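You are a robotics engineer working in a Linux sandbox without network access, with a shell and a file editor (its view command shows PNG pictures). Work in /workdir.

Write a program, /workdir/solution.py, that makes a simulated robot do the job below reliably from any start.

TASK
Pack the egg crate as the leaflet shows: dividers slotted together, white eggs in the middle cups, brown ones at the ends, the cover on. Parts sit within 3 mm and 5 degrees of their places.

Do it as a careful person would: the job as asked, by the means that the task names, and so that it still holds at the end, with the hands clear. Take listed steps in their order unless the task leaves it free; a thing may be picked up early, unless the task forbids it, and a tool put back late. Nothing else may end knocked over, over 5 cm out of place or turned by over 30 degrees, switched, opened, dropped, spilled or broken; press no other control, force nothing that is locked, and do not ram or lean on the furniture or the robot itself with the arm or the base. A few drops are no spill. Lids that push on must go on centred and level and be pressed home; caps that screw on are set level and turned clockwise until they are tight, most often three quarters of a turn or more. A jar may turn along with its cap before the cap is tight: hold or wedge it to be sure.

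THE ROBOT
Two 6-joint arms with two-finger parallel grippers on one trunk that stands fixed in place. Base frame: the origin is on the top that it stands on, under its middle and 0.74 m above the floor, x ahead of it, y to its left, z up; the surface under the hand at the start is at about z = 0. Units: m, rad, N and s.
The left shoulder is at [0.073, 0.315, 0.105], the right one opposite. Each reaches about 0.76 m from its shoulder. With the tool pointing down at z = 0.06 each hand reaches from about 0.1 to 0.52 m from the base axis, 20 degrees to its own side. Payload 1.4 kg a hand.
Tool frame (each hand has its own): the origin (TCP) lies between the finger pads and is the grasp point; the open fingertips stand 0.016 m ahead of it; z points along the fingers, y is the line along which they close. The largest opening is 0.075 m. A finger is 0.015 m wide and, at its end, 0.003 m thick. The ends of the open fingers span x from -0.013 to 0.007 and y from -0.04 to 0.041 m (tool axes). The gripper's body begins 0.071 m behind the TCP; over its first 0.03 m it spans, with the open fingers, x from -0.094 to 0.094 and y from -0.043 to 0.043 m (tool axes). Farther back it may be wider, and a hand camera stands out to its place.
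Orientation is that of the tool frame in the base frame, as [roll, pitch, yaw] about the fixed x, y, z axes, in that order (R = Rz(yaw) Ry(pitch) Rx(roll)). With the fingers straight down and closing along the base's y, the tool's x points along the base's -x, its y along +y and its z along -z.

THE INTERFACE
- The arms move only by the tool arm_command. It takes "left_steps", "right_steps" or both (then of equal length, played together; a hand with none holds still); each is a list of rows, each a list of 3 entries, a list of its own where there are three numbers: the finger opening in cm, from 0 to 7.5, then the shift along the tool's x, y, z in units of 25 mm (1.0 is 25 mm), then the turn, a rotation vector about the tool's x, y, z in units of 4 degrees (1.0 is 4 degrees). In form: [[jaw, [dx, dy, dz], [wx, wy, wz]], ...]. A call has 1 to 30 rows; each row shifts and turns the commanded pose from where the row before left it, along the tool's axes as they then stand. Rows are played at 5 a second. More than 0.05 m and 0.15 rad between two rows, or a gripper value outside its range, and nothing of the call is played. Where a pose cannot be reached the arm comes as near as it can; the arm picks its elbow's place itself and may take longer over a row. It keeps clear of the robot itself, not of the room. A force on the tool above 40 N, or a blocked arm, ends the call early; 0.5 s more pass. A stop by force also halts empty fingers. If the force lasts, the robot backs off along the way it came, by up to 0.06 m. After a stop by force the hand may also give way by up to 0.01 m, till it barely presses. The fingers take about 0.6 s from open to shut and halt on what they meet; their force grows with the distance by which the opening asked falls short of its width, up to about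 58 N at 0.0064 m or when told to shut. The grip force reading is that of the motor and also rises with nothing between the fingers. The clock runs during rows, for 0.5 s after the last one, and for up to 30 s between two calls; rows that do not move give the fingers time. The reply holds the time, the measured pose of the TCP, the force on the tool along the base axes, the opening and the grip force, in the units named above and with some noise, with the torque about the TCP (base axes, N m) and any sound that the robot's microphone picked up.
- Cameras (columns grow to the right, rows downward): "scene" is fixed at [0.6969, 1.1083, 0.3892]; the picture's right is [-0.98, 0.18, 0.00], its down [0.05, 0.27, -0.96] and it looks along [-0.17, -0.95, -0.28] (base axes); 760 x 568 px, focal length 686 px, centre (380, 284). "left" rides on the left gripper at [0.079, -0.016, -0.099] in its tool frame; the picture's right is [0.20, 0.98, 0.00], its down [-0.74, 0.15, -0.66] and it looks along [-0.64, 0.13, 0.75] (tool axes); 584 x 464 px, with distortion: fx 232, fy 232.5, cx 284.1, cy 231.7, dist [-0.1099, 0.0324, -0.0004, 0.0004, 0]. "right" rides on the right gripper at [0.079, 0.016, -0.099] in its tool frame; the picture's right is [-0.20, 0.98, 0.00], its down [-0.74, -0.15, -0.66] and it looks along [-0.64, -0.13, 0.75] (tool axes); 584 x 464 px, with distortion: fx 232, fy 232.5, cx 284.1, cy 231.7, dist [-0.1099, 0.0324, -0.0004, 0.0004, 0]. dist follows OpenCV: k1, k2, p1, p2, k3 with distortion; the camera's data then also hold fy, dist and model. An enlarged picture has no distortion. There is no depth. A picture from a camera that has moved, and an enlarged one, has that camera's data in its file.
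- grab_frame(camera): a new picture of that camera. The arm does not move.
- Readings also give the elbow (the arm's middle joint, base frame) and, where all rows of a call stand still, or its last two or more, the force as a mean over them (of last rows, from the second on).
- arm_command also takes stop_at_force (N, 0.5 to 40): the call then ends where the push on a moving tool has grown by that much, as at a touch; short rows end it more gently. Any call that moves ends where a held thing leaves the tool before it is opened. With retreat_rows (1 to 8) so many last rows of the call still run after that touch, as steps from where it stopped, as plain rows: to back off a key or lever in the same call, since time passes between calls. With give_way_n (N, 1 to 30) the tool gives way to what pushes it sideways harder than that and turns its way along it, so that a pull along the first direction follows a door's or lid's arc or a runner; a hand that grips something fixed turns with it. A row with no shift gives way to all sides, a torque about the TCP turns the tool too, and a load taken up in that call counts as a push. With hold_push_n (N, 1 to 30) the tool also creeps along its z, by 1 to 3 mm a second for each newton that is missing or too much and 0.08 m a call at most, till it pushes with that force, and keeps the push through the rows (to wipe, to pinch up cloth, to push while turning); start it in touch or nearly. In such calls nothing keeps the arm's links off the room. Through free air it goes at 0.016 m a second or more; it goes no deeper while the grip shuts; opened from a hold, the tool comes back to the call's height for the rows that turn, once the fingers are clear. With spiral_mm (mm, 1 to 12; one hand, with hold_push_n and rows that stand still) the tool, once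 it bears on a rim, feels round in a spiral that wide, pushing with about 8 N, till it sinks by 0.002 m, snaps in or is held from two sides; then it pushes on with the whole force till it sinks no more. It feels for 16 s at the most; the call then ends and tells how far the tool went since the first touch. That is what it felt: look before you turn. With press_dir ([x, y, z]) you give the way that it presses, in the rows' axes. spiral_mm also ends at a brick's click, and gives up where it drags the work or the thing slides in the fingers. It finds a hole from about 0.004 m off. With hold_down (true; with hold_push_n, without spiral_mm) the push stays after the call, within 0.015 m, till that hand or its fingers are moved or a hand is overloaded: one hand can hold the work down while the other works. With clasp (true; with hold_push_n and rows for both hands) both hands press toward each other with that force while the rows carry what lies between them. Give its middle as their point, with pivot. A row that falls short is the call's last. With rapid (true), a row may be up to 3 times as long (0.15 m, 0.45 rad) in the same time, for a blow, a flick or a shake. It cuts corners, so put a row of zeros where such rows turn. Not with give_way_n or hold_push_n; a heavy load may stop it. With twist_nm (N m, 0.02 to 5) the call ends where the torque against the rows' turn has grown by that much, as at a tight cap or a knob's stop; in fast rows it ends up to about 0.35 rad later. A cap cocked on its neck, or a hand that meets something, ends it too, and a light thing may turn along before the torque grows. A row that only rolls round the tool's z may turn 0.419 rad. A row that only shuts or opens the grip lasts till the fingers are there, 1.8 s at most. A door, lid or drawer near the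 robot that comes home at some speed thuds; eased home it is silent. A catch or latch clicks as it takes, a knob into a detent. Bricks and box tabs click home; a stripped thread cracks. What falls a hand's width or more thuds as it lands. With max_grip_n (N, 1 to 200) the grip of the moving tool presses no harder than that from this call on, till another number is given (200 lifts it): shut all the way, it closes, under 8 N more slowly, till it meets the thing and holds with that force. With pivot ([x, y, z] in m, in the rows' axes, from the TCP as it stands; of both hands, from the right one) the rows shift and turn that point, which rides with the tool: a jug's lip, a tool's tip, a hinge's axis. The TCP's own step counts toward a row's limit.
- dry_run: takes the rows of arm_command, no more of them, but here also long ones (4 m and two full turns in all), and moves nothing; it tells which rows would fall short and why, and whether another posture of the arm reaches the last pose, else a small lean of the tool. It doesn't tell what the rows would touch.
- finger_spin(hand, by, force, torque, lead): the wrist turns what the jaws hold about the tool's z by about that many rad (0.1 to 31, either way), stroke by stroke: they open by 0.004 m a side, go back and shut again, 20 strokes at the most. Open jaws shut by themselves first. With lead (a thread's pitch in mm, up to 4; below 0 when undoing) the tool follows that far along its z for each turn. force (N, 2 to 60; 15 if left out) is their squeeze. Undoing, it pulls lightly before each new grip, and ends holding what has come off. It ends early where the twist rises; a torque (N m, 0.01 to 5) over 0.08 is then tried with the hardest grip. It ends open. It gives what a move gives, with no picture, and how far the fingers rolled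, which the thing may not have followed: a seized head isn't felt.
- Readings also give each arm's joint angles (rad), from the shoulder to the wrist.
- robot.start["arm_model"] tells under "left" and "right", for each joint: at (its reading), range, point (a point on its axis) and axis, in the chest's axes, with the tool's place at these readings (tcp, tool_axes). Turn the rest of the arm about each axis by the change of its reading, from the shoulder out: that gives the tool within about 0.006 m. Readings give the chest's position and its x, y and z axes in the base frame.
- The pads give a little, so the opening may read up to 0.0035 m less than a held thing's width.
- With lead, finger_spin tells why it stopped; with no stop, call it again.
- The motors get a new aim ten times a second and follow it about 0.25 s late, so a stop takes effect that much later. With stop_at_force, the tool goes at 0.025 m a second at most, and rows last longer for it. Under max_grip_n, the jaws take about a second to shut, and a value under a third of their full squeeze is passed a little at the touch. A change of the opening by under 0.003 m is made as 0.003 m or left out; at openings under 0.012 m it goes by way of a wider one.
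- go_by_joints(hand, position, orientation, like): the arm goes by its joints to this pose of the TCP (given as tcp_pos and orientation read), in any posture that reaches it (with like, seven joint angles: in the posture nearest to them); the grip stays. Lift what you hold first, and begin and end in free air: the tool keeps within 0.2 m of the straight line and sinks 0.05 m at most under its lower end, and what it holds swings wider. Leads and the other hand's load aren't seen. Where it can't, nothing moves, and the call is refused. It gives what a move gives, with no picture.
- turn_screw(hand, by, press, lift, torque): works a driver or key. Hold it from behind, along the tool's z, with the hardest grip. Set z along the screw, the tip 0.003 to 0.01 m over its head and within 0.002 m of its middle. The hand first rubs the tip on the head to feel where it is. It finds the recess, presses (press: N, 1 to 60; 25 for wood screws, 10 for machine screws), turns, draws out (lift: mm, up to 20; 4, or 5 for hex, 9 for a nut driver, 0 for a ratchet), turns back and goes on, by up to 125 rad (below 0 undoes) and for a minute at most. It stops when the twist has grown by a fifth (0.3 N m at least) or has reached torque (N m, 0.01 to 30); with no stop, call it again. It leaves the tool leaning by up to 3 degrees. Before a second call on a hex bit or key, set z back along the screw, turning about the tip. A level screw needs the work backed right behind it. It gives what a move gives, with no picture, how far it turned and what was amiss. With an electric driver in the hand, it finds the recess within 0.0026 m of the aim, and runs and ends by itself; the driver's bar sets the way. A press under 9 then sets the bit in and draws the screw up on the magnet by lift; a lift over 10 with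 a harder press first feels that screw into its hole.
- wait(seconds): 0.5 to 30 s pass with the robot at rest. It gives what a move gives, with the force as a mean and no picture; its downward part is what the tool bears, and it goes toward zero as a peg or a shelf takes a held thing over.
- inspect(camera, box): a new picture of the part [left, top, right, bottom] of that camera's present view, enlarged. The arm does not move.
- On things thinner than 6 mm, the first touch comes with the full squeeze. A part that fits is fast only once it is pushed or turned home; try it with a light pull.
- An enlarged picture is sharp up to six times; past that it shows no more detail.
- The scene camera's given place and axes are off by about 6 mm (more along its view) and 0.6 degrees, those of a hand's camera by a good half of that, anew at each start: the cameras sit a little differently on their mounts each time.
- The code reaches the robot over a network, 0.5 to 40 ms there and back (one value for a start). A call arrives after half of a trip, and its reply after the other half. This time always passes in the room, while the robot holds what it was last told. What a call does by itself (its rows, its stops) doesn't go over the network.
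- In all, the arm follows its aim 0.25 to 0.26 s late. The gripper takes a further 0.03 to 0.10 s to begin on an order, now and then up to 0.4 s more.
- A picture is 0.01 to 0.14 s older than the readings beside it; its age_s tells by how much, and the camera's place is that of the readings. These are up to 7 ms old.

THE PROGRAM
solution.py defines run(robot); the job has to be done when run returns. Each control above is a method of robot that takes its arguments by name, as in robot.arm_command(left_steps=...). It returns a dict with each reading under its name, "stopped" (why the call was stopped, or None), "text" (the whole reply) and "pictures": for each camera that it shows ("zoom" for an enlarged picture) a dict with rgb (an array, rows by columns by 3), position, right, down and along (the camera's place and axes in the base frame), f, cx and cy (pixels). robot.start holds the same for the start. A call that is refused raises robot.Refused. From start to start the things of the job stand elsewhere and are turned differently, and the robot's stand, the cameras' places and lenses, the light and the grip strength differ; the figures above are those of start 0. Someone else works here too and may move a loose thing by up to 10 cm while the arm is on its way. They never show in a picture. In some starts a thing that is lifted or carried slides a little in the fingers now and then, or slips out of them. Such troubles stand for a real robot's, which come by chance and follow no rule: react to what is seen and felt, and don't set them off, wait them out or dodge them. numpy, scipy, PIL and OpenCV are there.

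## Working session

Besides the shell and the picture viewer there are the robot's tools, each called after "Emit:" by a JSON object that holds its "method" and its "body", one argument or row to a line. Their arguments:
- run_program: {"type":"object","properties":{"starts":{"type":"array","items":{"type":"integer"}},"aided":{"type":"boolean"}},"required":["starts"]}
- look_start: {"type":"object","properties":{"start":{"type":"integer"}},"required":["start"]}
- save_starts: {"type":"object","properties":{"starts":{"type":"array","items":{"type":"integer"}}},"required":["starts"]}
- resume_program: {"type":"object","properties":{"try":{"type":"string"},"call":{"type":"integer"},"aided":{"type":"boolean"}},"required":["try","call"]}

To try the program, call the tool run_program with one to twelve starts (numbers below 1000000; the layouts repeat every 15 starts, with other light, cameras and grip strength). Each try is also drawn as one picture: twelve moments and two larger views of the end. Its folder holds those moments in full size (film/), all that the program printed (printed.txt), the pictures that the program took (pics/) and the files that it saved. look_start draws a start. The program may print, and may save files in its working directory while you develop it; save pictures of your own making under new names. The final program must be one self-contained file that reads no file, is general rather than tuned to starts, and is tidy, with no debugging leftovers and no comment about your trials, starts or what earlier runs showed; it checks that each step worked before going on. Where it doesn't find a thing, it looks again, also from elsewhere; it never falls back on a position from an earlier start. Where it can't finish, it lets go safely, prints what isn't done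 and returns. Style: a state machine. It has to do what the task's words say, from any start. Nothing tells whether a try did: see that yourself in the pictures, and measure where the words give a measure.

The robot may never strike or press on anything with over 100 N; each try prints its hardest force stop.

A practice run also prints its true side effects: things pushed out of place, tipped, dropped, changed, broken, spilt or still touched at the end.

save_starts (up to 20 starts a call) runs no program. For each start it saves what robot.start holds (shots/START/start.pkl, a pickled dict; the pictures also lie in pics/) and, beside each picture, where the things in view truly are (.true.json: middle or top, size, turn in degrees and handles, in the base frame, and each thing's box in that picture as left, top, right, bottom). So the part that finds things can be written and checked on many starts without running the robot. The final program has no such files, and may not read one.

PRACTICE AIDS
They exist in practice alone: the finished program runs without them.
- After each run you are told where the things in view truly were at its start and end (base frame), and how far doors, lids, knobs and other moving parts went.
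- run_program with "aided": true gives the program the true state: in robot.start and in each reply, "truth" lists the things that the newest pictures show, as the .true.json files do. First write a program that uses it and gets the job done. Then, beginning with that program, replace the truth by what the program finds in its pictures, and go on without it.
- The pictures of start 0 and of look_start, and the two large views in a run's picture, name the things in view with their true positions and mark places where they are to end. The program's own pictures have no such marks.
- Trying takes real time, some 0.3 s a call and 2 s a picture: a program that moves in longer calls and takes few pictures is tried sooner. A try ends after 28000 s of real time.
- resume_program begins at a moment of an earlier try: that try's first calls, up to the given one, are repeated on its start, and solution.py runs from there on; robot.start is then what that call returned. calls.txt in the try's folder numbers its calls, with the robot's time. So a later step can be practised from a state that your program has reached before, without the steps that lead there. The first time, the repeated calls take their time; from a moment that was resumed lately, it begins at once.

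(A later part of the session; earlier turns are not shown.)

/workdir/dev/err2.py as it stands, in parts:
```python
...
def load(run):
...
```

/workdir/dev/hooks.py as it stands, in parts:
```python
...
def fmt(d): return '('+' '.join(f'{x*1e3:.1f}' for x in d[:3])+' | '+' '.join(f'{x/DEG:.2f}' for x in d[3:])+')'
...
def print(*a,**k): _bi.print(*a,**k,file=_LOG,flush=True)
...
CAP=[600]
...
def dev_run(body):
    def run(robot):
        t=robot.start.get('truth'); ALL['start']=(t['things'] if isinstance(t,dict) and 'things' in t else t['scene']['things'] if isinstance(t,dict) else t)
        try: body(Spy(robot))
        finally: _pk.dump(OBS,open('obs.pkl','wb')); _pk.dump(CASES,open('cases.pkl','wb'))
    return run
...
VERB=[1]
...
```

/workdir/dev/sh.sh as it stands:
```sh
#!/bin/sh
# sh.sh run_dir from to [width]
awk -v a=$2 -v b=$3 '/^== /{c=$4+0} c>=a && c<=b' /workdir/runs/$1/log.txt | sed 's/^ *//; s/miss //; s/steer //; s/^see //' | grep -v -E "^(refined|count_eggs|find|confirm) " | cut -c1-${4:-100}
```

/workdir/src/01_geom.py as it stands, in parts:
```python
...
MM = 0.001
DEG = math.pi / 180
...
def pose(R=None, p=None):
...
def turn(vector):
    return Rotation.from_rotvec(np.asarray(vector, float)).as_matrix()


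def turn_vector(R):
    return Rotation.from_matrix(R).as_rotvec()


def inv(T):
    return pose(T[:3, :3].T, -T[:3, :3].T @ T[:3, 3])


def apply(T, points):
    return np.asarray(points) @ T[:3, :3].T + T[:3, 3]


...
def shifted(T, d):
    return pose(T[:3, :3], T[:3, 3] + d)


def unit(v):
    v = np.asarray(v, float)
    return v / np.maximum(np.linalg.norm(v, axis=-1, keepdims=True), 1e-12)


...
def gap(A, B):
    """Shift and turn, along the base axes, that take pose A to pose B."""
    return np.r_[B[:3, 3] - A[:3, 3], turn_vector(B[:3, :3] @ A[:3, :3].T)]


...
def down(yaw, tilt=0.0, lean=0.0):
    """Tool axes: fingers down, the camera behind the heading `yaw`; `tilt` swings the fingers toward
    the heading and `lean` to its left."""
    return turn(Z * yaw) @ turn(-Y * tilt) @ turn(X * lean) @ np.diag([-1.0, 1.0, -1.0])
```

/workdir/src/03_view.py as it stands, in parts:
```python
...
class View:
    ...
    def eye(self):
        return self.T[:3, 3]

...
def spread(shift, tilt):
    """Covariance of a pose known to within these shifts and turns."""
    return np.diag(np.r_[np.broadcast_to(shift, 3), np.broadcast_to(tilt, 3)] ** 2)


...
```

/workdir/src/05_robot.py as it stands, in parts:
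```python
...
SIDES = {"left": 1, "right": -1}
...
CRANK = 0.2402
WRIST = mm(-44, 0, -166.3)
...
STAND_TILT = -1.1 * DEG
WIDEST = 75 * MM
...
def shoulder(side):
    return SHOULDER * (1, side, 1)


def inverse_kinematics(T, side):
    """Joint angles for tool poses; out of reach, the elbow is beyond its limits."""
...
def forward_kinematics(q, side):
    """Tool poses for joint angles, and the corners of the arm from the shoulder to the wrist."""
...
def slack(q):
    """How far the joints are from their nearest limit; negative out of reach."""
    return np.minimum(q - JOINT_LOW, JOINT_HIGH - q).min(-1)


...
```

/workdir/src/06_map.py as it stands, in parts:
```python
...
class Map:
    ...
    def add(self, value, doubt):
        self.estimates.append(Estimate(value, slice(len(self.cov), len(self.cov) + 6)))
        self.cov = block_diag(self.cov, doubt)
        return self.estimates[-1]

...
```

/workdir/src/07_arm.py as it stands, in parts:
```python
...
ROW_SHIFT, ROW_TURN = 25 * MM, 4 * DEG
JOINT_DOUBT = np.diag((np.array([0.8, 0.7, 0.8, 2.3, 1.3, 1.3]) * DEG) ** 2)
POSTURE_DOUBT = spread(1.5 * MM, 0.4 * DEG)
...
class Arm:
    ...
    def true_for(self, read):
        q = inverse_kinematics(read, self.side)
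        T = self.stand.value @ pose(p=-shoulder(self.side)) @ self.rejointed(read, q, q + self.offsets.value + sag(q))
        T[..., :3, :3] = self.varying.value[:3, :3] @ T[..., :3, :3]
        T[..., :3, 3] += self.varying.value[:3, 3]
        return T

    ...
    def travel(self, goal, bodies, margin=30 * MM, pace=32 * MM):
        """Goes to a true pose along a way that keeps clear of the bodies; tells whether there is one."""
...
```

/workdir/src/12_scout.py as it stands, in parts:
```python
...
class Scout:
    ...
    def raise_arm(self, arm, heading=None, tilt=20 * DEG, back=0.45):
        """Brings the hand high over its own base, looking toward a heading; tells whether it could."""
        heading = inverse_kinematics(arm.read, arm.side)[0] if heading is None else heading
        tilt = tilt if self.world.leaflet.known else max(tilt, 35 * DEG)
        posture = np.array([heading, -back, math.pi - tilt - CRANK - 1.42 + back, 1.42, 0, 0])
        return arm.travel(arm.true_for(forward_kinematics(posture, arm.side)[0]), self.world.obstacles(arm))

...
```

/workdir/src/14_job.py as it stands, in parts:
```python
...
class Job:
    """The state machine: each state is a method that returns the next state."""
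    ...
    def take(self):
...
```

```bash
cd /workdir; ls runs/037_start37 | grep -v '^v[0-9]' ; sed -n '158,165p' runs/037_start37/calls.txt | cut -c1-400; sed -n '234,240p' runs/037_start41/calls.txt | cut -c1-400; sed -n '122,140p' runs/037_start44/calls.txt | cut -c1-300; grep -h "out of reach" runs/037_start41/log.txt | cut -c1-260
```

```text
calls.txt
cases.pkl
film
film.png
log.txt
obs.pkl
pics
printed.txt
solution.py
158 230.7 s grab_frame
159 231.0 s inspect
160 235.6 s inspect
161 238.6 s arm_command
162 240.3 s inspect
163 243.0 s arm_command
164 246.6 s arm_command
165 246.7 s grab_frame
234 360.9 s grab_frame
235 361.2 s inspect
236 372.3 s arm_command
237 378.8 s arm_command
238 382.3 s arm_command
239 389.2 s arm_command
240 392.1 s arm_command
122 171.0 s arm_command
123 173.1 s arm_command
124 173.1 s grab_frame
125 177.5 s arm_command
126 177.5 s inspect
127 182.7 s arm_command
128 182.8 s inspect
129 190.4 s arm_command
130 193.8 s arm_command
131 195.9 s arm_command
132 197.6 s arm_command
133 198.8 s arm_command
134 199.9 s arm_command
135 201.7 s arm_command
136 202.6 s arm_command
137 207.0 s arm_command
   !! left hand out of reach, approached as far as the arm can row 4 (row 4: the arm would meet the robot's body; short by 0.012 m and 0.0 rad)
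   !! left hand out of reach, approached as far as the arm can row 4 (row 4: the arm would meet the robot's body; short by 0.011 m and 0.0 rad)
   !! left hand out of reach, approached as far as the arm can row 1 (row 1: the arm would meet the robot's body; short by 0.004 m and 0.0 rad)
   !! left hand out of reach, approached as far as the arm can row 1 (row 1: the arm would meet the robot's body; short by 0.005 m and 0.017 rad)
   !! left hand out of reach, approached as far as the arm can row 1 (row 1: the arm would meet the robot's body; short by 0.005 m and 0.017 rad)
   !! left hand out of reach, approached as far as the arm can row 1 (row 1: the arm would meet the robot's body; short by 0.005 m and 0.017 rad)
   !! left hand out of reach, approached as far as the arm can row 2 (row 2: the arm would meet the robot's body; short by 0.005 m and 0.017 rad)
```

```bash
cd /workdir; cat dev/exp13.py | head -60; ls runs/037_start37/pics | tail -150 | awk -F_ '{print $1"_"$2}' | tr '\n' ' ' | cut -c1-1500
```

```text
VERB[0]=0; CAP[0]=2000
def _body(robot):
    job=Job(robot); w=job.world; L,R=w.arms
    job.scout.raise_arm(R,-60*DEG); job.scout.raise_arm(L,-10*DEG)
    rng=np.random.default_rng(1); out=[]
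    for part,head in enumerate((-60,20,-110)):
        if part: job.scout.raise_arm(R,head*DEG)
        q0=inverse_kinematics(L.aim,1); n=0
        while n<(200 if part==0 else 60):
            T=pose(down(rng.uniform(-np.pi,np.pi),rng.uniform(0,45)*DEG),[rng.uniform(-.12,.2),rng.uniform(-.25,.15),rng.uniform(.04,.2)])
            q=inverse_kinematics(T,1)
            if slack(q)<0.1: continue
            if L.clearance(T[None],WIDEST,TRUNK+R.bodies(),cap=.1)[0]>35*MM and T[2,3]>.04 and min(b.distance(apply(T,hand_points(key_width(WIDEST),1)),.2).min() for b in TRUNK+R.bodies())>90*MM: continue
            qs=q0+(q-q0)*np.r_[np.linspace(.15,.6,5),np.linspace(.6,1,26)[1:]][:,None]; Ts=forward_kinematics(qs,1)[0]
            rows=[]; A=L.aim
            for B in Ts:
                s=inv(A)@B; rows.append([7.5,(s[:3,3]/ROW_SHIFT).tolist(),(turn_vector(s[:3,:3])/ROW_TURN).tolist()]); A=B
            try: r=robot.dry_run(left_steps=rows)
            except robot.Refused as e: r={'text':'REFUSED '+str(e)}
            out.append((qs,R.read.copy(),r['text'])); n+=1
    _pk.dump(out,open('dry.pkl','wb'))
run=dev_run(_body)
049_left.json 049_left.png 052_left.json 052_left.png 054_left.json 054_left.png 057_left.json 057_left.png 062_left.json 062_left.png 064_left.json 064_left.png 073_left.json 073_left.png 075_left.json 075_left.png 078_left.json 078_left.png 083_left.json 083_left.png 086_left.json 086_left.png 088_zoom.json 088_zoom.png 089_left.json 089_left.png 094_left.json 094_left.png 108_left.json 108_left.png 111_left.json 111_left.png 114_left.json 114_left.png 122_left.json 122_left.png 125_left.json 125_left.png 127_zoom.json 127_zoom.png 128_left.json 128_left.png 131_left.json 131_left.png 146_left.json 146_left.png 149_left.json 149_left.png 151_left.json 151_left.png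 160_left.json 160_left.png 161_zoom.json 161_zoom.png 163_left.json 163_left.png 164_zoom.json 164_zoom.png 167_left.json 167_left.png 168_zoom.json 168_zoom.png 170_left.json 170_left.png 174_left.json 174_left.png 181_left.json 181_left.png 182_zoom.json 182_zoom.png 185_left.json 185_left.png 186_zoom.json 186_zoom.png 188_left.json 188_left.png 189_zoom.json 189_zoom.png 190_zoom.json 190_zoom.png 193_zoom.json 193_zoom.png 196_left.json 196_left.png 199_left.json 199_left.png 207_left.json 207_left.png 208_zoom.json 208_zoom.png 211_left.json 211_left.png 212_zoom.json 212_zoom.png 214_left.json 214_left.png 215_zoom.json 215_zoom.png 216_zoom.json 216_zoom.png 219_left.json 219_left.png 221_left.json 221_left.png 229_left.json 229_left.png 230_zoom.json 230_zoom.png 233_left.json 233_left.png 234_zoom.json 2
```

View /workdir/runs/037_start37/film.png

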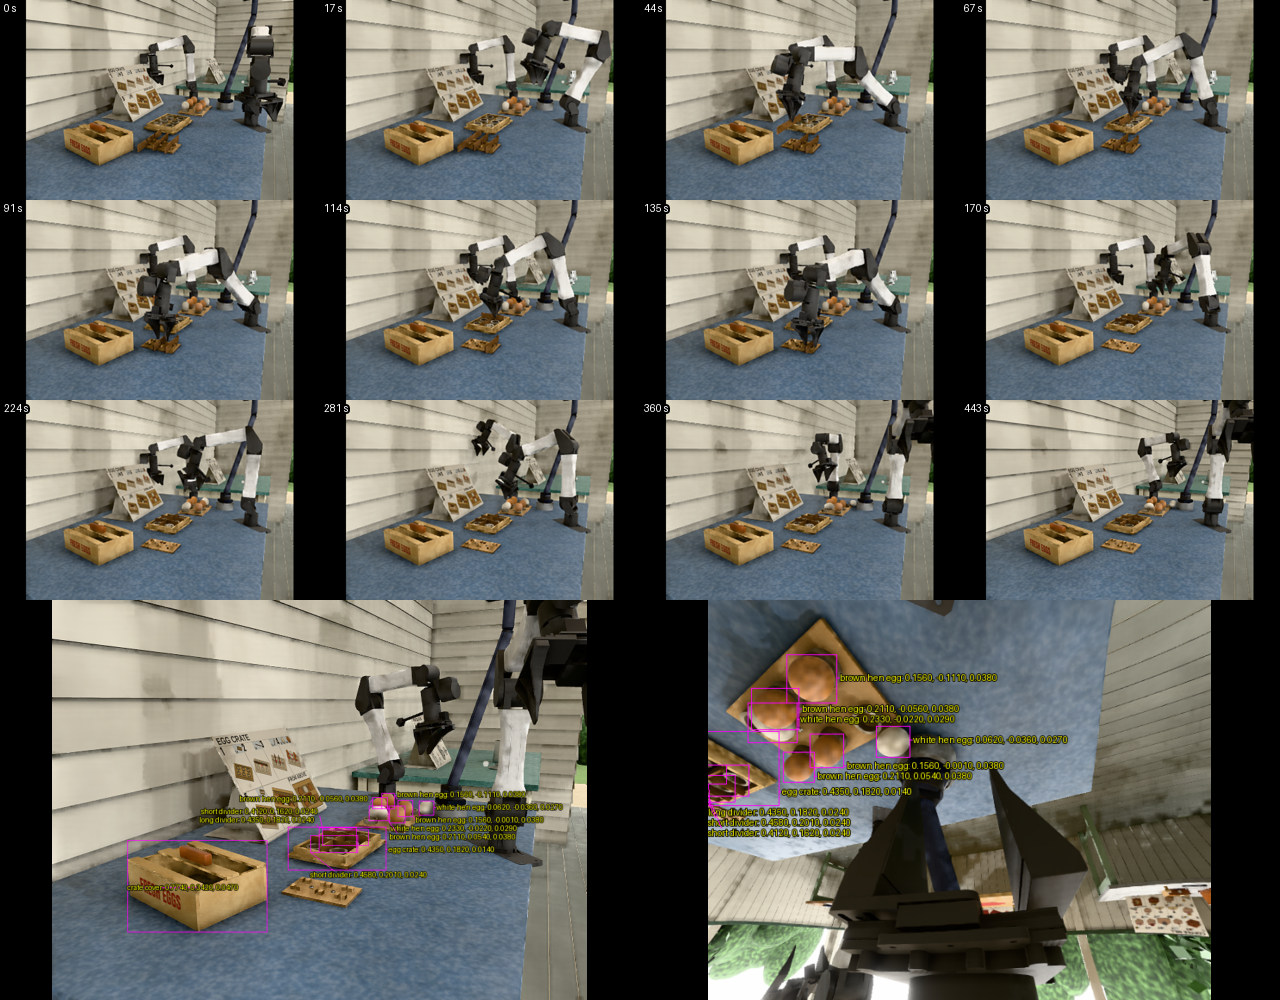

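```bash
cd /workdir; cat > dev/exp15.py <<'EOF'
VERB[0]=0; CAP[0]=2000
def _body(robot):
    s=robot.start
    _bi.print({k:v for k,v in s.items() if 'joint' in k or 'tcp' in k})
    class A(Arm):
        def __init__(self,name):
            self.robot,self.name,self.side=robot,name,SIDES[name]; self.take(s); self.aim=self.read; self.jaw=WIDEST
    a=A('right'); q0=inverse_kinematics(a.read,-1); _bi.print(q0)
    q1=np.array([-60*DEG,0,math.pi-40*DEG-CRANK-1.42,1.42,0,0])
    _bi.print(forward_kinematics(q1,-1)[0][:3,3])
    for k in range(1,11):
        qs=[q0+(q1-q0)*(k-1+j/2)/10 for j in (1,2)]; rows=[]
        for B in forward_kinematics(np.array(qs),-1)[0]:
            st=inv(a.aim)@B; rows.append([7.5,(st[:3,3]/ROW_SHIFT).tolist(),(turn_vector(st[:3,:3])/ROW_TURN).tolist()]); a.aim=B
        r=robot.arm_command(right_steps=rows); a.take(r)
        _bi.print(k,a.read[:3,3],fmt(gap(a.read,a.aim)),a.force,r['stopped'])
        if r['stopped']: break
run=dev_run(_body)
EOF
sh dev/build.sh dev/hooks.py dev/exp15.py; cat dev/build.sh
```

```text
2473 solution.py
#!/bin/sh
# usage: build.sh [extra dev files]
cd /workdir; cat src/[01]*.py "$@" > solution.py; python3 -m py_compile solution.py && wc -l solution.py
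```

Emit:
{"method": "resume_program", "body": {
  "try": "037_start37",
  "call": 160,
  "aided": true
}}

```text
start 37: the program ran to its end; ended at 245 s after 10 calls; force stops 0; side effects: none; picture: runs/038_start37/film.png
truly, at the start (base frame, m): egg crate middle [0.435, 0.182, 0.014], turned 41.0 degrees; long divider middle [0.583, 0.364, 0.019], turned -135.0 degrees; short divider middle [0.52, 0.428, 0.019], turned -135.0 degrees; short divider middle [0.552, 0.396, 0.019], turned -135.0 degrees; brown hen egg middle [0.211, -0.056, 0.038], turned -135.0 degrees; white hen egg middle [0.267, -0.001, 0.038], turned -135.0 degrees; brown hen egg middle [0.156, -0.111, 0.038], turned -135.0 degrees; brown hen egg middle [0.211, 0.054, 0.038], turned -135.0 degrees; white hen egg middle [0.101, -0.056, 0.038], turned -135.0 degrees; brown hen egg middle [0.156, -0.001, 0.038], turned -135.0 degrees; crate cover middle [0.774, 0.342, 0.047], turned 122.0 degrees; leaflet middle [0.525, -0.143, 0.133], turned -131.0 degrees
truly, at the end (base frame, m): egg crate middle [0.435, 0.182, 0.014], turned 41.0 degrees; long divider middle [0.435, 0.182, 0.024], turned -139.0 degrees; short divider middle [0.458, 0.201, 0.024], turned 131.0 degrees; short divider middle [0.412, 0.162, 0.024], turned 131.0 degrees; brown hen egg middle [0.211, -0.056, 0.038], turned -135.0 degrees; white hen egg middle [0.263, 0.003, 0.039], turned -133.0 degrees; brown hen egg middle [0.156, -0.111, 0.038], turned -135.0 degrees; brown hen egg middle [0.211, 0.054, 0.038], turned -135.0 degrees; white hen egg middle [0.101, -0.062, 0.039], turned -125.0 degrees; brown hen egg middle [0.156, -0.001, 0.038], turned -135.0 degrees; crate cover middle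 [0.774, 0.342, 0.047], turned 122.0 degrees; leaflet middle [0.525, -0.143, 0.133], turned -131.0 degrees
{'left_tcp_pos': [0.1934, 0.0244, 0.1541], 'left_joint angles': [1.164, -0.017, 0.0, 1.723, 1.148, 1.841, 0.806], 'right_tcp_pos': [0.2932, -0.3741, 0.1283], 'right_joint angles': [-0.265, 0.058, 0.0, 1.752, 1.333, 1.564, -0.271]}
[-0.26  0.06  1.51  1.33  0.01 -0.27]
[ 0.22 -0.58  0.34]
1 [ 0.3  -0.4   0.14] (-0.2 -0.4 3.1 | -0.29 -0.47 -0.39) [2.4 0.4 0.1] None
2 [ 0.3  -0.42  0.16] (0.2 0.2 3.6 | -0.34 -0.46 -0.16) [ 0.3  0.7 -1. ] None
3 [ 0.3  -0.44  0.18] (0.3 0.4 3.2 | -0.34 -0.39 -0.36) [ 0.4  0.2 -0.5] None
4 [ 0.3  -0.46  0.2 ] (0.7 -1.7 2.6 | -0.42 -0.89 -0.73) [ 0.2  0.4 -1.1] None
5 [ 0.29 -0.49  0.22] (1.7 -2.0 1.9 | -0.72 -0.73 -0.36) [0.5 0.1 0.4] None
6 [ 0.29 -0.51  0.24] (-0.6 -1.4 3.5 | -0.43 -0.46 -0.40) [ 1.9 -1.4  1.1] None
7 [ 0.28 -0.53  0.27] (-2.5 -0.9 2.2 | -0.22 -0.46 -0.34) [ 0.7 -0.1 -1. ] None
8 [ 0.26 -0.55  0.29] (-1.5 0.1 0.8 | -0.40 -0.52 -0.42) [-0.8  0.8 -1.4] None
9 [ 0.24 -0.56  0.31] (-2.0 1.3 1.1 | -0.32 -0.33 -0.34) [ 0.1 -0.3  0.6] None
10 [ 0.22 -0.58  0.33] (-0.7 0.3 2.2 | -0.35 -0.44 -0.32) [-0.1 -1.4  2.9] None
```

```bash
cd /workdir; cat > dev/exp15.py <<'EOF'
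VERB[0]=0; CAP[0]=2000
def _body(robot):
    s=robot.start
    class A(Arm):
        def __init__(self,name):
            self.robot,self.name,self.side=robot,name,SIDES[name]; self.take(s); self.aim=self.read; self.jaw=WIDEST; self.load=None
            chart=Chart()
            self.stand = chart.add(pose(turn(Y * STAND_TILT), shoulder(self.side)), spread(2 * MM, np.array([0.3, 0.6, 0.1]) * DEG))
            self.offsets = chart.add(np.zeros(6), JOINT_DOUBT)
            self.varying = chart.add(np.eye(4), POSTURE_DOUBT)
    a=A('right'); home=a.T
    def go(T):
        try: a.travel(T,[])
        except Setback as e: _bi.print(e)
        _bi.print(a.read[:3,3],fmt(gap(a.read,a.aim)),a.force,inverse_kinematics(a.read,-1))
    for back,tilt in ((0,40),(0,40),(0.15,30),(0.15,20),(0,20)):
        q1=np.array([-60*DEG,-back,math.pi-tilt*DEG-CRANK-1.42+back,1.42,0,0])
        _bi.print(back,tilt); go(a.true_for(forward_kinematics(q1,-1)[0])); go(home)
run=dev_run(_body)
EOF
grep -n "^class " src/06_map.py; sh dev/build.sh dev/hooks.py dev/exp15.py
```

```text
5:class Estimate:
15:class Map:
61:class Table:
71:class Place:
82:class Thing:
126:class SceneCamera:
2474 solution.py
```

Emit:
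{"method": "resume_program", "body": {
  "try": "037_start37",
  "call": 160,
  "aided": true
}}

```text
start 37: the program crashed; ended at 236 s after 0 calls; force stops 0; side effects: none; picture: runs/039_start37/film.png
truly, at the start (base frame, m): egg crate middle [0.435, 0.182, 0.014], turned 41.0 degrees; long divider middle [0.583, 0.364, 0.019], turned -135.0 degrees; short divider middle [0.52, 0.428, 0.019], turned -135.0 degrees; short divider middle [0.552, 0.396, 0.019], turned -135.0 degrees; brown hen egg middle [0.211, -0.056, 0.038], turned -135.0 degrees; white hen egg middle [0.267, -0.001, 0.038], turned -135.0 degrees; brown hen egg middle [0.156, -0.111, 0.038], turned -135.0 degrees; brown hen egg middle [0.211, 0.054, 0.038], turned -135.0 degrees; white hen egg middle [0.101, -0.056, 0.038], turned -135.0 degrees; brown hen egg middle [0.156, -0.001, 0.038], turned -135.0 degrees; crate cover middle [0.774, 0.342, 0.047], turned 122.0 degrees; leaflet middle [0.525, -0.143, 0.133], turned -131.0 degrees
truly, at the end (base frame, m): egg crate middle [0.435, 0.182, 0.014], turned 41.0 degrees; long divider middle [0.435, 0.182, 0.024], turned -139.0 degrees; short divider middle [0.458, 0.201, 0.024], turned 131.0 degrees; short divider middle [0.412, 0.162, 0.024], turned 131.0 degrees; brown hen egg middle [0.211, -0.056, 0.038], turned -135.0 degrees; white hen egg middle [0.263, 0.003, 0.039], turned -133.0 degrees; brown hen egg middle [0.156, -0.111, 0.038], turned -135.0 degrees; brown hen egg middle [0.211, 0.054, 0.038], turned -135.0 degrees; white hen egg middle [0.101, -0.062, 0.039], turned -125.0 degrees; brown hen egg middle [0.156, -0.001, 0.038], turned -135.0 degrees; crate cover middle [0.774, 0.342, 0.047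], turned 122.0 degrees; leaflet middle [0.525, -0.143, 0.133], turned -131.0 degrees
Traceback (most recent call last):
  File "solution.py", line 2377, in run
    try: body(Spy(robot))
         ~~~~^^^^^^^^^^^^
  File "solution.py", line 2466, in _body
    a=A('right'); home=a.T
  File "solution.py", line 2462, in __init__
    chart=Chart()
          ^^^^^
NameError: name 'Chart' is not defined
```

```bash
cd /workdir; sed -i 's/Chart()/Map()/' dev/exp15.py; sh dev/build.sh dev/hooks.py dev/exp15.py
```

```text
2474 solution.py
```

Emit:
{"method": "resume_program", "body": {
  "try": "037_start37",
  "call": 160
}}

```text
start 37: the program ran to its end; ended at 275 s after 10 calls; force stops 0; side effects: none; picture: runs/040_start37/film.png
truly, at the start (base frame, m): egg crate middle [0.435, 0.182, 0.014], turned 41.0 degrees; long divider middle [0.583, 0.364, 0.019], turned -135.0 degrees; short divider middle [0.52, 0.428, 0.019], turned -135.0 degrees; short divider middle [0.552, 0.396, 0.019], turned -135.0 degrees; brown hen egg middle [0.211, -0.056, 0.038], turned -135.0 degrees; white hen egg middle [0.267, -0.001, 0.038], turned -135.0 degrees; brown hen egg middle [0.156, -0.111, 0.038], turned -135.0 degrees; brown hen egg middle [0.211, 0.054, 0.038], turned -135.0 degrees; white hen egg middle [0.101, -0.056, 0.038], turned -135.0 degrees; brown hen egg middle [0.156, -0.001, 0.038], turned -135.0 degrees; crate cover middle [0.774, 0.342, 0.047], turned 122.0 degrees; leaflet middle [0.525, -0.143, 0.133], turned -131.0 degrees
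truly, at the end (base frame, m): egg crate middle [0.435, 0.182, 0.014], turned 41.0 degrees; long divider middle [0.435, 0.182, 0.024], turned -139.0 degrees; short divider middle [0.458, 0.201, 0.024], turned 131.0 degrees; short divider middle [0.412, 0.162, 0.024], turned 131.0 degrees; brown hen egg middle [0.211, -0.056, 0.038], turned -135.0 degrees; white hen egg middle [0.263, 0.003, 0.039], turned -133.0 degrees; brown hen egg middle [0.156, -0.111, 0.038], turned -135.0 degrees; brown hen egg middle [0.211, 0.054, 0.038], turned -135.0 degrees; white hen egg middle [0.101, -0.062, 0.039], turned -125.0 degrees; brown hen egg middle [0.156, -0.001, 0.038], turned -135.0 degrees; crate cover middle [0.774, 0.342, 0.047], turned 122.0 degrees; leaflet middle [0.525, -0.143, 0.133], turned -131.0 degrees
0 40
[ 0.22 -0.58  0.33] (-2.1 0.5 2.1 | -0.32 -0.27 -0.26) [ 1.2  0.6 -0.7] [-1.04  0.01  0.78  1.42 -0.   -0.  ]
[ 0.29 -0.38  0.13] (-1.5 2.7 -3.0 | 0.29 0.30 0.53) [ 1.  -0.1  0.5] [-0.27  0.06  1.5   1.34  0.   -0.27]
0 40
[ 0.22 -0.58  0.33] (-0.9 -0.4 1.3 | -0.18 -0.28 -0.25) [ 1.1 -1.   2.4] [-1.04  0.    0.78  1.42 -0.   -0.  ]
[ 0.29 -0.37  0.13] (0.3 0.8 -2.1 | 0.17 0.18 0.64) [ 0.1 -0.3  0.2] [-0.27  0.05  1.51  1.34  0.   -0.26]
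0.15 30
[ 0.19 -0.53  0.28] (0.2 0.3 1.2 | -0.23 -0.34 -0.39) [ 0.8 -0.2  0.9] [-1.05 -0.15  1.11  1.42  0.   -0.01]
[ 0.29 -0.37  0.13] (-0.6 -0.4 -2.2 | 0.17 0.30 0.70) [ 0.3 -0.8  0.1] [-0.26  0.05  1.51  1.34  0.   -0.26]
0.15 20
[ 0.19 -0.52  0.23] (-1.6 -0.1 1.2 | -0.20 -0.22 -0.58) [ 1.2 -0.5 -0.2] [-1.04 -0.14  1.28  1.42 -0.   -0.  ]
[ 0.29 -0.37  0.13] (-0.6 0.4 -2.4 | 0.17 0.30 0.64) [-0.3 -0.3  1. ] [-0.27  0.06  1.51  1.34  0.   -0.26]
0 20
the right arm stopped: stopped in row 9 (right hand): the arm was blocked; the commanded pose is now the measured one
[ 0.27 -0.47  0.18] (0.0 0.0 0.0 | 0.00 0.00 0.00) [-0.4  0.1  0.3] [-0.67  0.03  1.3   1.41 -0.   -0.12]
[ 0.29 -0.37  0.13] (-0.9 0.7 -0.7 | 0.17 0.18 0.23) [ 0.9 -0.2 -0.4] [-0.26  0.06  1.51  1.33  0.   -0.27]
```

```bash
cd /workdir; tail -11 runs/040_start37/calls.txt; cat runs/040_start37/log.txt | head; grep -l "was blocked" runs/*/log.txt | while read f; do echo $f $(grep -c "was blocked" $f); done
```

```text
160 235.6 s inspect
161 241.0 s arm_command
162 246.2 s arm_command
163 251.5 s arm_command
164 256.7 s arm_command
165 260.1 s arm_command
166 263.4 s arm_command
167 266.8 s arm_command
168 270.1 s arm_command
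169 272.4 s arm_command
170 274.8 s arm_command
runs/037_start37/log.txt 1
runs/037_start41/log.txt 1
```

```bash
cd /workdir; python3 - <<'EOF'
s=open('dev/exp15.py').read()
a=s.index("    def go(T)")
s=s[:a]+'''    def go(T):
        try: a.travel(T,[]); return '.'
        except Setback as e: return f' [{str(e)[33:41]} {inverse_kinematics(a.read,-1)} {a.force}] '
    for back,tilt in ((0,20),(0,30),(0.06,20),(-0.1,20),(0.12,20),(0.2,20)):
        q1=np.array([-60*DEG,-back,math.pi-tilt*DEG-CRANK-1.42+back,1.42,0,0])
        _bi.print(back,tilt,''.join(go(a.true_for(forward_kinematics(q1,-1)[0]))+go(home) for k in range(6)))
run=dev_run(_body)
'''
open('dev/exp15.py','w').write(s)
EOF
sh dev/build.sh dev/hooks.py dev/exp15.py
```

```text
2473 solution.py
```

Emit:
{"method": "resume_program", "body": {
  "try": "037_start37",
  "call": 160
}}

```text
start 37: the program ran to its end; ended at 436 s after 72 calls; force stops 0; side effects: none; picture: runs/041_start37/film.png
truly, at the start (base frame, m): egg crate middle [0.435, 0.182, 0.014], turned 41.0 degrees; long divider middle [0.583, 0.364, 0.019], turned -135.0 degrees; short divider middle [0.52, 0.428, 0.019], turned -135.0 degrees; short divider middle [0.552, 0.396, 0.019], turned -135.0 degrees; brown hen egg middle [0.211, -0.056, 0.038], turned -135.0 degrees; white hen egg middle [0.267, -0.001, 0.038], turned -135.0 degrees; brown hen egg middle [0.156, -0.111, 0.038], turned -135.0 degrees; brown hen egg middle [0.211, 0.054, 0.038], turned -135.0 degrees; white hen egg middle [0.101, -0.056, 0.038], turned -135.0 degrees; brown hen egg middle [0.156, -0.001, 0.038], turned -135.0 degrees; crate cover middle [0.774, 0.342, 0.047], turned 122.0 degrees; leaflet middle [0.525, -0.143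, 0.133], turned -131.0 degrees
truly, at the end (base frame, m): egg crate middle [0.435, 0.182, 0.014], turned 41.0 degrees; long divider middle [0.435, 0.182, 0.024], turned -139.0 degrees; short divider middle [0.458, 0.201, 0.024], turned 131.0 degrees; short divider middle [0.412, 0.162, 0.024], turned 131.0 degrees; brown hen egg middle [0.211, -0.056, 0.038], turned -135.0 degrees; white hen egg middle [0.263, 0.003, 0.039], turned -133.0 degrees; brown hen egg middle [0.156, -0.111, 0.038], turned -135.0 degrees; brown hen egg middle [0.211, 0.054, 0.038], turned -135.0 degrees; white hen egg middle [0.101, -0.062, 0.039], turned -125.0 degrees; brown hen egg middle [0.156, -0.001, 0.038], turned -135.0 degrees; crate cover middle [0.774, 0.342, 0.047], turned 122.0 degrees; leaflet middle [0.525, -0.143, 0.133], turned -131.0 degrees
0 20 . [ row 7 ( [-0.77  0.02  1.26  1.4   0.   -0.09] [ 0.8 -0.2  0.4]] .. [ row 8 ( [-0.62  0.03  1.36  1.37 -0.   -0.15] [-0.6 -0.8 -0.8]] ... [ row 8 ( [-0.59  0.04  1.36  1.37  0.   -0.16] [-0.4 -0.1  0.3]] . [ row 8 ( [-0.6   0.04  1.35  1.37  0.   -0.16] [-0.7  0.3  0.1]] .
0 30  [ row 9 ( [-0.6   0.03  1.27  1.37  0.   -0.16] [-0.7 -0.7  0. ]] . [ row 9 ( [-0.62  0.04  1.25  1.41  0.   -0.14] [-0.2 -0.4  0.4]] . [ row 9 ( [-0.64  0.03  1.26  1.39  0.   -0.15] [ 0.6 -0.8  0.8]] . [ row 10  [-0.68  0.03  1.23  1.4   0.   -0.13] [ 0.3  0.8 -0.4]] . [ row 8 ( [-0.61  0.04  1.27  1.39 -0.   -0.15] [-0.6  0.9 -1.2]] . [ row 8 ( [-0.62  0.03  1.26  1.38  0.01 -0.15] [0.3 0.3 0.4]] .
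0.06 20 ............
-0.1 20  [ row 7 ( [-0.53  0.07  1.34  1.4  -0.   -0.16] [ 0.1  0.5 -0.8]] . [ row 6 ( [-0.49  0.07  1.37  1.36  0.   -0.2 ] [-0.9 -0.7  0. ]] . [ row 6 ( [-0.49  0.07  1.38  1.36 -0.   -0.19] [-0.5  1.1  0.8]] . [ row 7 ( [-0.53  0.07  1.34  1.42 -0.   -0.16] [ 0.5  0.2 -1.1]] . [ row 7 ( [-0.5   0.08  1.36  1.38 -0.   -0.18] [ 0.   0.5 -0.1]] . [ row 7 ( [-0.5   0.08  1.36  1.38  0.   -0.18] [-0.5  0.5 -0.2]] .
0.12 20 ............
0.2 20 ............
```

```bash
cd /workdir; sh dev/sh.sh 037_start44 120 140 170; sed -n '128,140p' runs/037_start44/calls.txt; python3 - <<'EOF'
import pickle,glob,re,collections
f=glob.glob('/workdir/runs/*/dry.pkl'); print(f)
out=pickle.load(open(f[-1],'rb'))
c=collections.Counter(re.sub(r'[\d.]+','#',x) for o in out for x in re.findall(r'\((.*?);',o[2]))
print(c); print([o[2] for o in out if 'short' in o[2]][3]); print([o[2] for o in out if 'short' not in o[2]][0])
EOF
```

```text
== choose call 124 cpu 33
== examine call 124 cpu 33
EXAM brown  None TRUE d[-1.66  3.33  0.4 ] tilt 84 (est 88.5)
== choose call 128 cpu 35
== examine call 128 cpu 35
Setback: the right arm stopped: it fell short.
== recover call 130 cpu 35
Setback: the right arm stopped: it fell short.
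== recover call 131 cpu 35
Setback: the right arm stopped: it fell short.
== recover call 132 cpu 35
Setback: the right arm stopped: it fell short.
== recover call 133 cpu 35
== choose call 134 cpu 35
== examine call 134 cpu 35
Setback: the right arm stopped: it fell short.
== recover call 135 cpu 35
== retire call 136 cpu 35
Not done: brown, brown, white, white, brown, brown, cover not in place.
128 182.8 s inspect
129 190.4 s arm_command
130 193.8 s arm_command
131 195.9 s arm_command
132 197.6 s arm_command
133 198.8 s arm_command
134 199.9 s arm_command
135 201.7 s arm_command
136 202.6 s arm_command
137 207.0 s arm_command
['/workdir/runs/034_start44/dry.pkl']
Counter({"row #: the arm would meet the robot's body": 134, 'row #: the arm would meet the other arm': 31})
left hand would fall short: row 20, 21, 22, 23, 24, 25, 26, 27, 28, 29, 30 (row 20: the arm would meet the robot's body; short by 0.009 m and 0.052 rad; no clear posture reaches the last pose from here; it does with the tool turned by [-0.052, -0.262, 0.0] rad about the base axes)
every row is in reach
```

View /workdir/runs/037_start44/film.png

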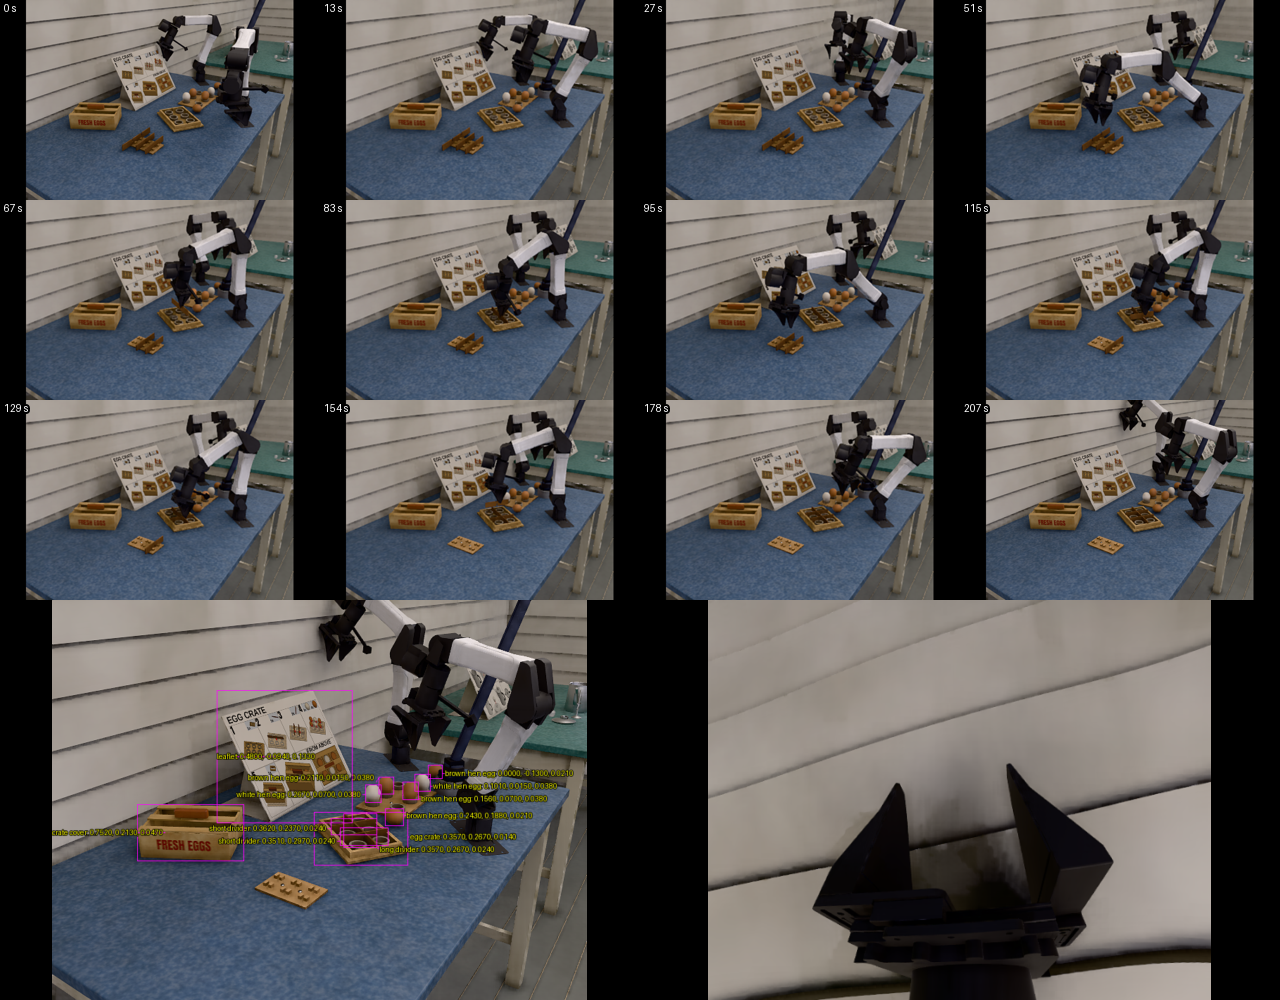

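```bash
cd /workdir; cat > dev/exp16.py <<'EOF'
VERB[0]=0; CAP[0]=2000
def _body(robot):
    job=Job(robot); w=job.world; L,R=w.arms
    job.scout.raise_arm(R,-60*DEG); job.scout.raise_arm(L,-10*DEG)
    rng=np.random.default_rng(2); out=[]; n=0
    while n<420:
        if n<260:
            h=rng.uniform(-2.2,2.2); r=rng.uniform(.03,.16); p=shoulder(1)*(1,1,0)+[r*np.cos(h),r*np.sin(h),rng.uniform(.02,.16)]
        else:
            h=rng.uniform(-.5,2.5); r=rng.uniform(.0,.11); p=[r*np.cos(h),r*np.sin(h),rng.uniform(.02,.14)]
        T=pose(down(rng.uniform(-np.pi,np.pi),rng.uniform(0,45)*DEG),p)
        q=inverse_kinematics(T,1)
        if slack(q)<0.05 or np.hypot(*(apply(T,WRIST)-shoulder(1))[:2])<.07: continue
        # from farther out at the same heading
        out_=np.r_[np.cos(q[0]),np.sin(q[0]),0] if n<260 else unit(np.r_[np.cos(h)+.5,np.sin(h)+.5,0])
        T0=shifted(T,out_*.13+Z*.02); qa=inverse_kinematics(T0,1); q0=inverse_kinematics(L.aim,1)
        if slack(qa)<0.05: continue
        qs=np.vstack([q0+(qa-q0)*np.linspace(0,1,5)[1:,None],qa+(q-qa)*np.linspace(0,1,27)[1:,None]]); Ts=forward_kinematics(qs,1)[0]
        rows=[]; A=L.aim; jaw=rng.choice([5.0,7.5])
        for B in Ts:
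            s=inv(A)@B; rows.append([float(jaw),(s[:3,3]/ROW_SHIFT).tolist(),(turn_vector(s[:3,:3])/ROW_TURN).tolist()]); A=B
        try: r=robot.dry_run(left_steps=rows)
        except robot.Refused as e: r={'text':'REFUSED '+str(e)}
        out.append((qs,jaw,r['text'])); n+=1
    _pk.dump(out,open('dry.pkl','wb'))
run=dev_run(_body)
EOF
sh dev/build.sh dev/hooks.py dev/exp16.py; cat dev/fake.py | head -30
```

```text
2481 solution.py
exec(open('/workdir/dev/lib.py').read())
class Fake:
    class Refused(Exception): pass
    def __init__(s,n): s.start=load_start(n)
    def grab_frame(s,camera): return s.start
def fake_world(n,packed=False):
    r=Fake(n); w=World(r); T=r.start['truth']
    def get(k): return [t for t in T if k in t['name']]
    for th,k,z in((w.crate,'egg crate',CRATE_FEET),(w.cover,'crate cover',0),(w.leaflet,'leaflet',0)):
        if get(k): th.put(Table,truth_T(get(k)[0],z),resting(1e-3,.01))
    if get('leaflet'): pass
    L,S=get('long div'),get('short div')
    if L and len(S)==2:
        mid=min(S,key=lambda s:np.linalg.norm(np.subtract(s['centre'],L[0]['centre'])))
        d=np.subtract(L[0]['centre'],mid['centre']); w.rack.put(Table,flat(*mid['centre'][:2],math.atan2(d[1],d[0])-math.pi/2),resting(1e-3,.01))
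    E=get('hen'); on=[e for e in E if abs(e['centre'][2]-.038)<.002]
    best=None
    for c in BOARD_CUPS:
        B=flat(*on[0]['centre'][:2],on[0]['yaw']*DEG)@pose(p=-c*(1,1,0))
        k=sum(min(np.linalg.norm(apply(B,c2)-e['centre']) for c2 in BOARD_CUPS)<.004 for e in on)
        if best is None or k>best[0]: best=(k,B)
    w.board.put(Table,best[1],resting(1e-3,.01))
    w.things=[t for t in w.things if t.name!='egg']
    if packed:
        for t,g in zip(w.named('long','short'),w.goals): w.seat(t,g,g.offset)
    if packed==2:
        for g in w.goals[3:9]: w.seat(w.add(g.kind),g,g.offset)
    else:
        for e in E:
            t=w.add(e['name'].split()[0])
```

Emit:
{"method": "run_program", "body": {
  "starts": [41],
  "aided": true
}}

```text
start 41: the program crashed; ended at 3 s after 1 calls; force stops 0; side effects: none; picture: runs/042_start41/film.png
truly, at the start (base frame, m): egg crate middle [0.334, 0.289, 0.014], turned -134.0 degrees; long divider middle [0.513, 0.506, 0.019], turned -135.0 degrees; short divider middle [0.449, 0.569, 0.019], turned -135.0 degrees; short divider middle [0.481, 0.537, 0.019], turned -135.0 degrees; brown hen egg middle [0.141, 0.086, 0.038], turned -135.0 degrees; white hen egg middle [0.196, 0.141, 0.038], turned -135.0 degrees; brown hen egg middle [0.086, 0.03, 0.038], turned -135.0 degrees; brown hen egg middle [0.141, 0.196, 0.038], turned -135.0 degrees; white hen egg middle [0.03, 0.086, 0.038], turned -135.0 degrees; brown hen egg middle [0.086, 0.141, 0.038], turned -135.0 degrees; crate cover middle [0.635, 0.395, 0.047], turned -13.0 degrees; leaflet middle [0.372, -0.007, 0.133], turned -141.0 degrees
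truly, at the end (base frame, m): egg crate middle [0.334, 0.289, 0.014], turned -134.0 degrees; long divider middle [0.513, 0.506, 0.019], turned -135.0 degrees; short divider middle [0.449, 0.569, 0.019], turned -135.0 degrees; short divider middle [0.481, 0.537, 0.019], turned -135.0 degrees; brown hen egg middle [0.141, 0.086, 0.038], turned -135.0 degrees; white hen egg middle [0.196, 0.141, 0.038], turned -135.0 degrees; brown hen egg middle [0.086, 0.03, 0.038], turned -135.0 degrees; brown hen egg middle [0.141, 0.196, 0.038], turned -135.0 degrees; white hen egg middle [0.03, 0.086, 0.038], turned -135.0 degrees; brown hen egg middle [0.086, 0.141, 0.038], turned -135.0 degrees; crate cover middle [0.635, 0.395, 0.047], turned -13.0 degrees; leaflet middle [0.372, -0.007, 0.133], turned -141.0 degrees
Traceback (most recent call last):
  File "solution.py", line 2377, in run
    try: body(Spy(robot))
         ~~~~^^^^^^^^^^^^
  File "solution.py", line 2459, in _body
    job.scout.raise_arm(R,-60*DEG); job.scout.raise_arm(L,-10*DEG)
    ~~~~~~~~~~~~~~~~~~~^^^^^^^^^^^
  File "solution.py", line 1842, in raise_arm
    return arm.travel(arm.true_for(forward_kinematics(posture, arm.side)[0]), self.world.obstacles(arm))
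           ~~~~~~~~~~^^^^^^^^^^^^^^^^^^^^^^^^^^^^^^^^^^^^^^^^^^^^^^^^^^^^^^^^^^^^^^^^^^^^^^^^^^^^^^^^^^^
  File "solution.py", line 1140, in travel
    self.play([nudged(aim, lag * max(0, 0.75 - k / 4)) for k, aim in enumerate(aims)] + [aims[-1]])
    ~~~~~~~~~^^^^^^^^^^^^^^^^^^^^^^^^^^^^^^^^^^^^^^^^^^^^^^^^^^^^^^^^^^^^^^^^^^^^^^^^^^^^^^^^^^^^^^
  File "solution.py", line 2436, in _play2
    try: _play(self,aims,**o)
         ~~~~~^^^^^^^^^^^^^^^
  File "solution.py", line 1048, in play
    raise Setback(f"the {self.name} arm stopped: {reply['stopped'] or 'it fell short'}")
<run_path>.Setback: the right arm stopped: stopped in row 12 (right hand): the arm was blocked (hand on something outside); the commanded pose is now the measured one
```

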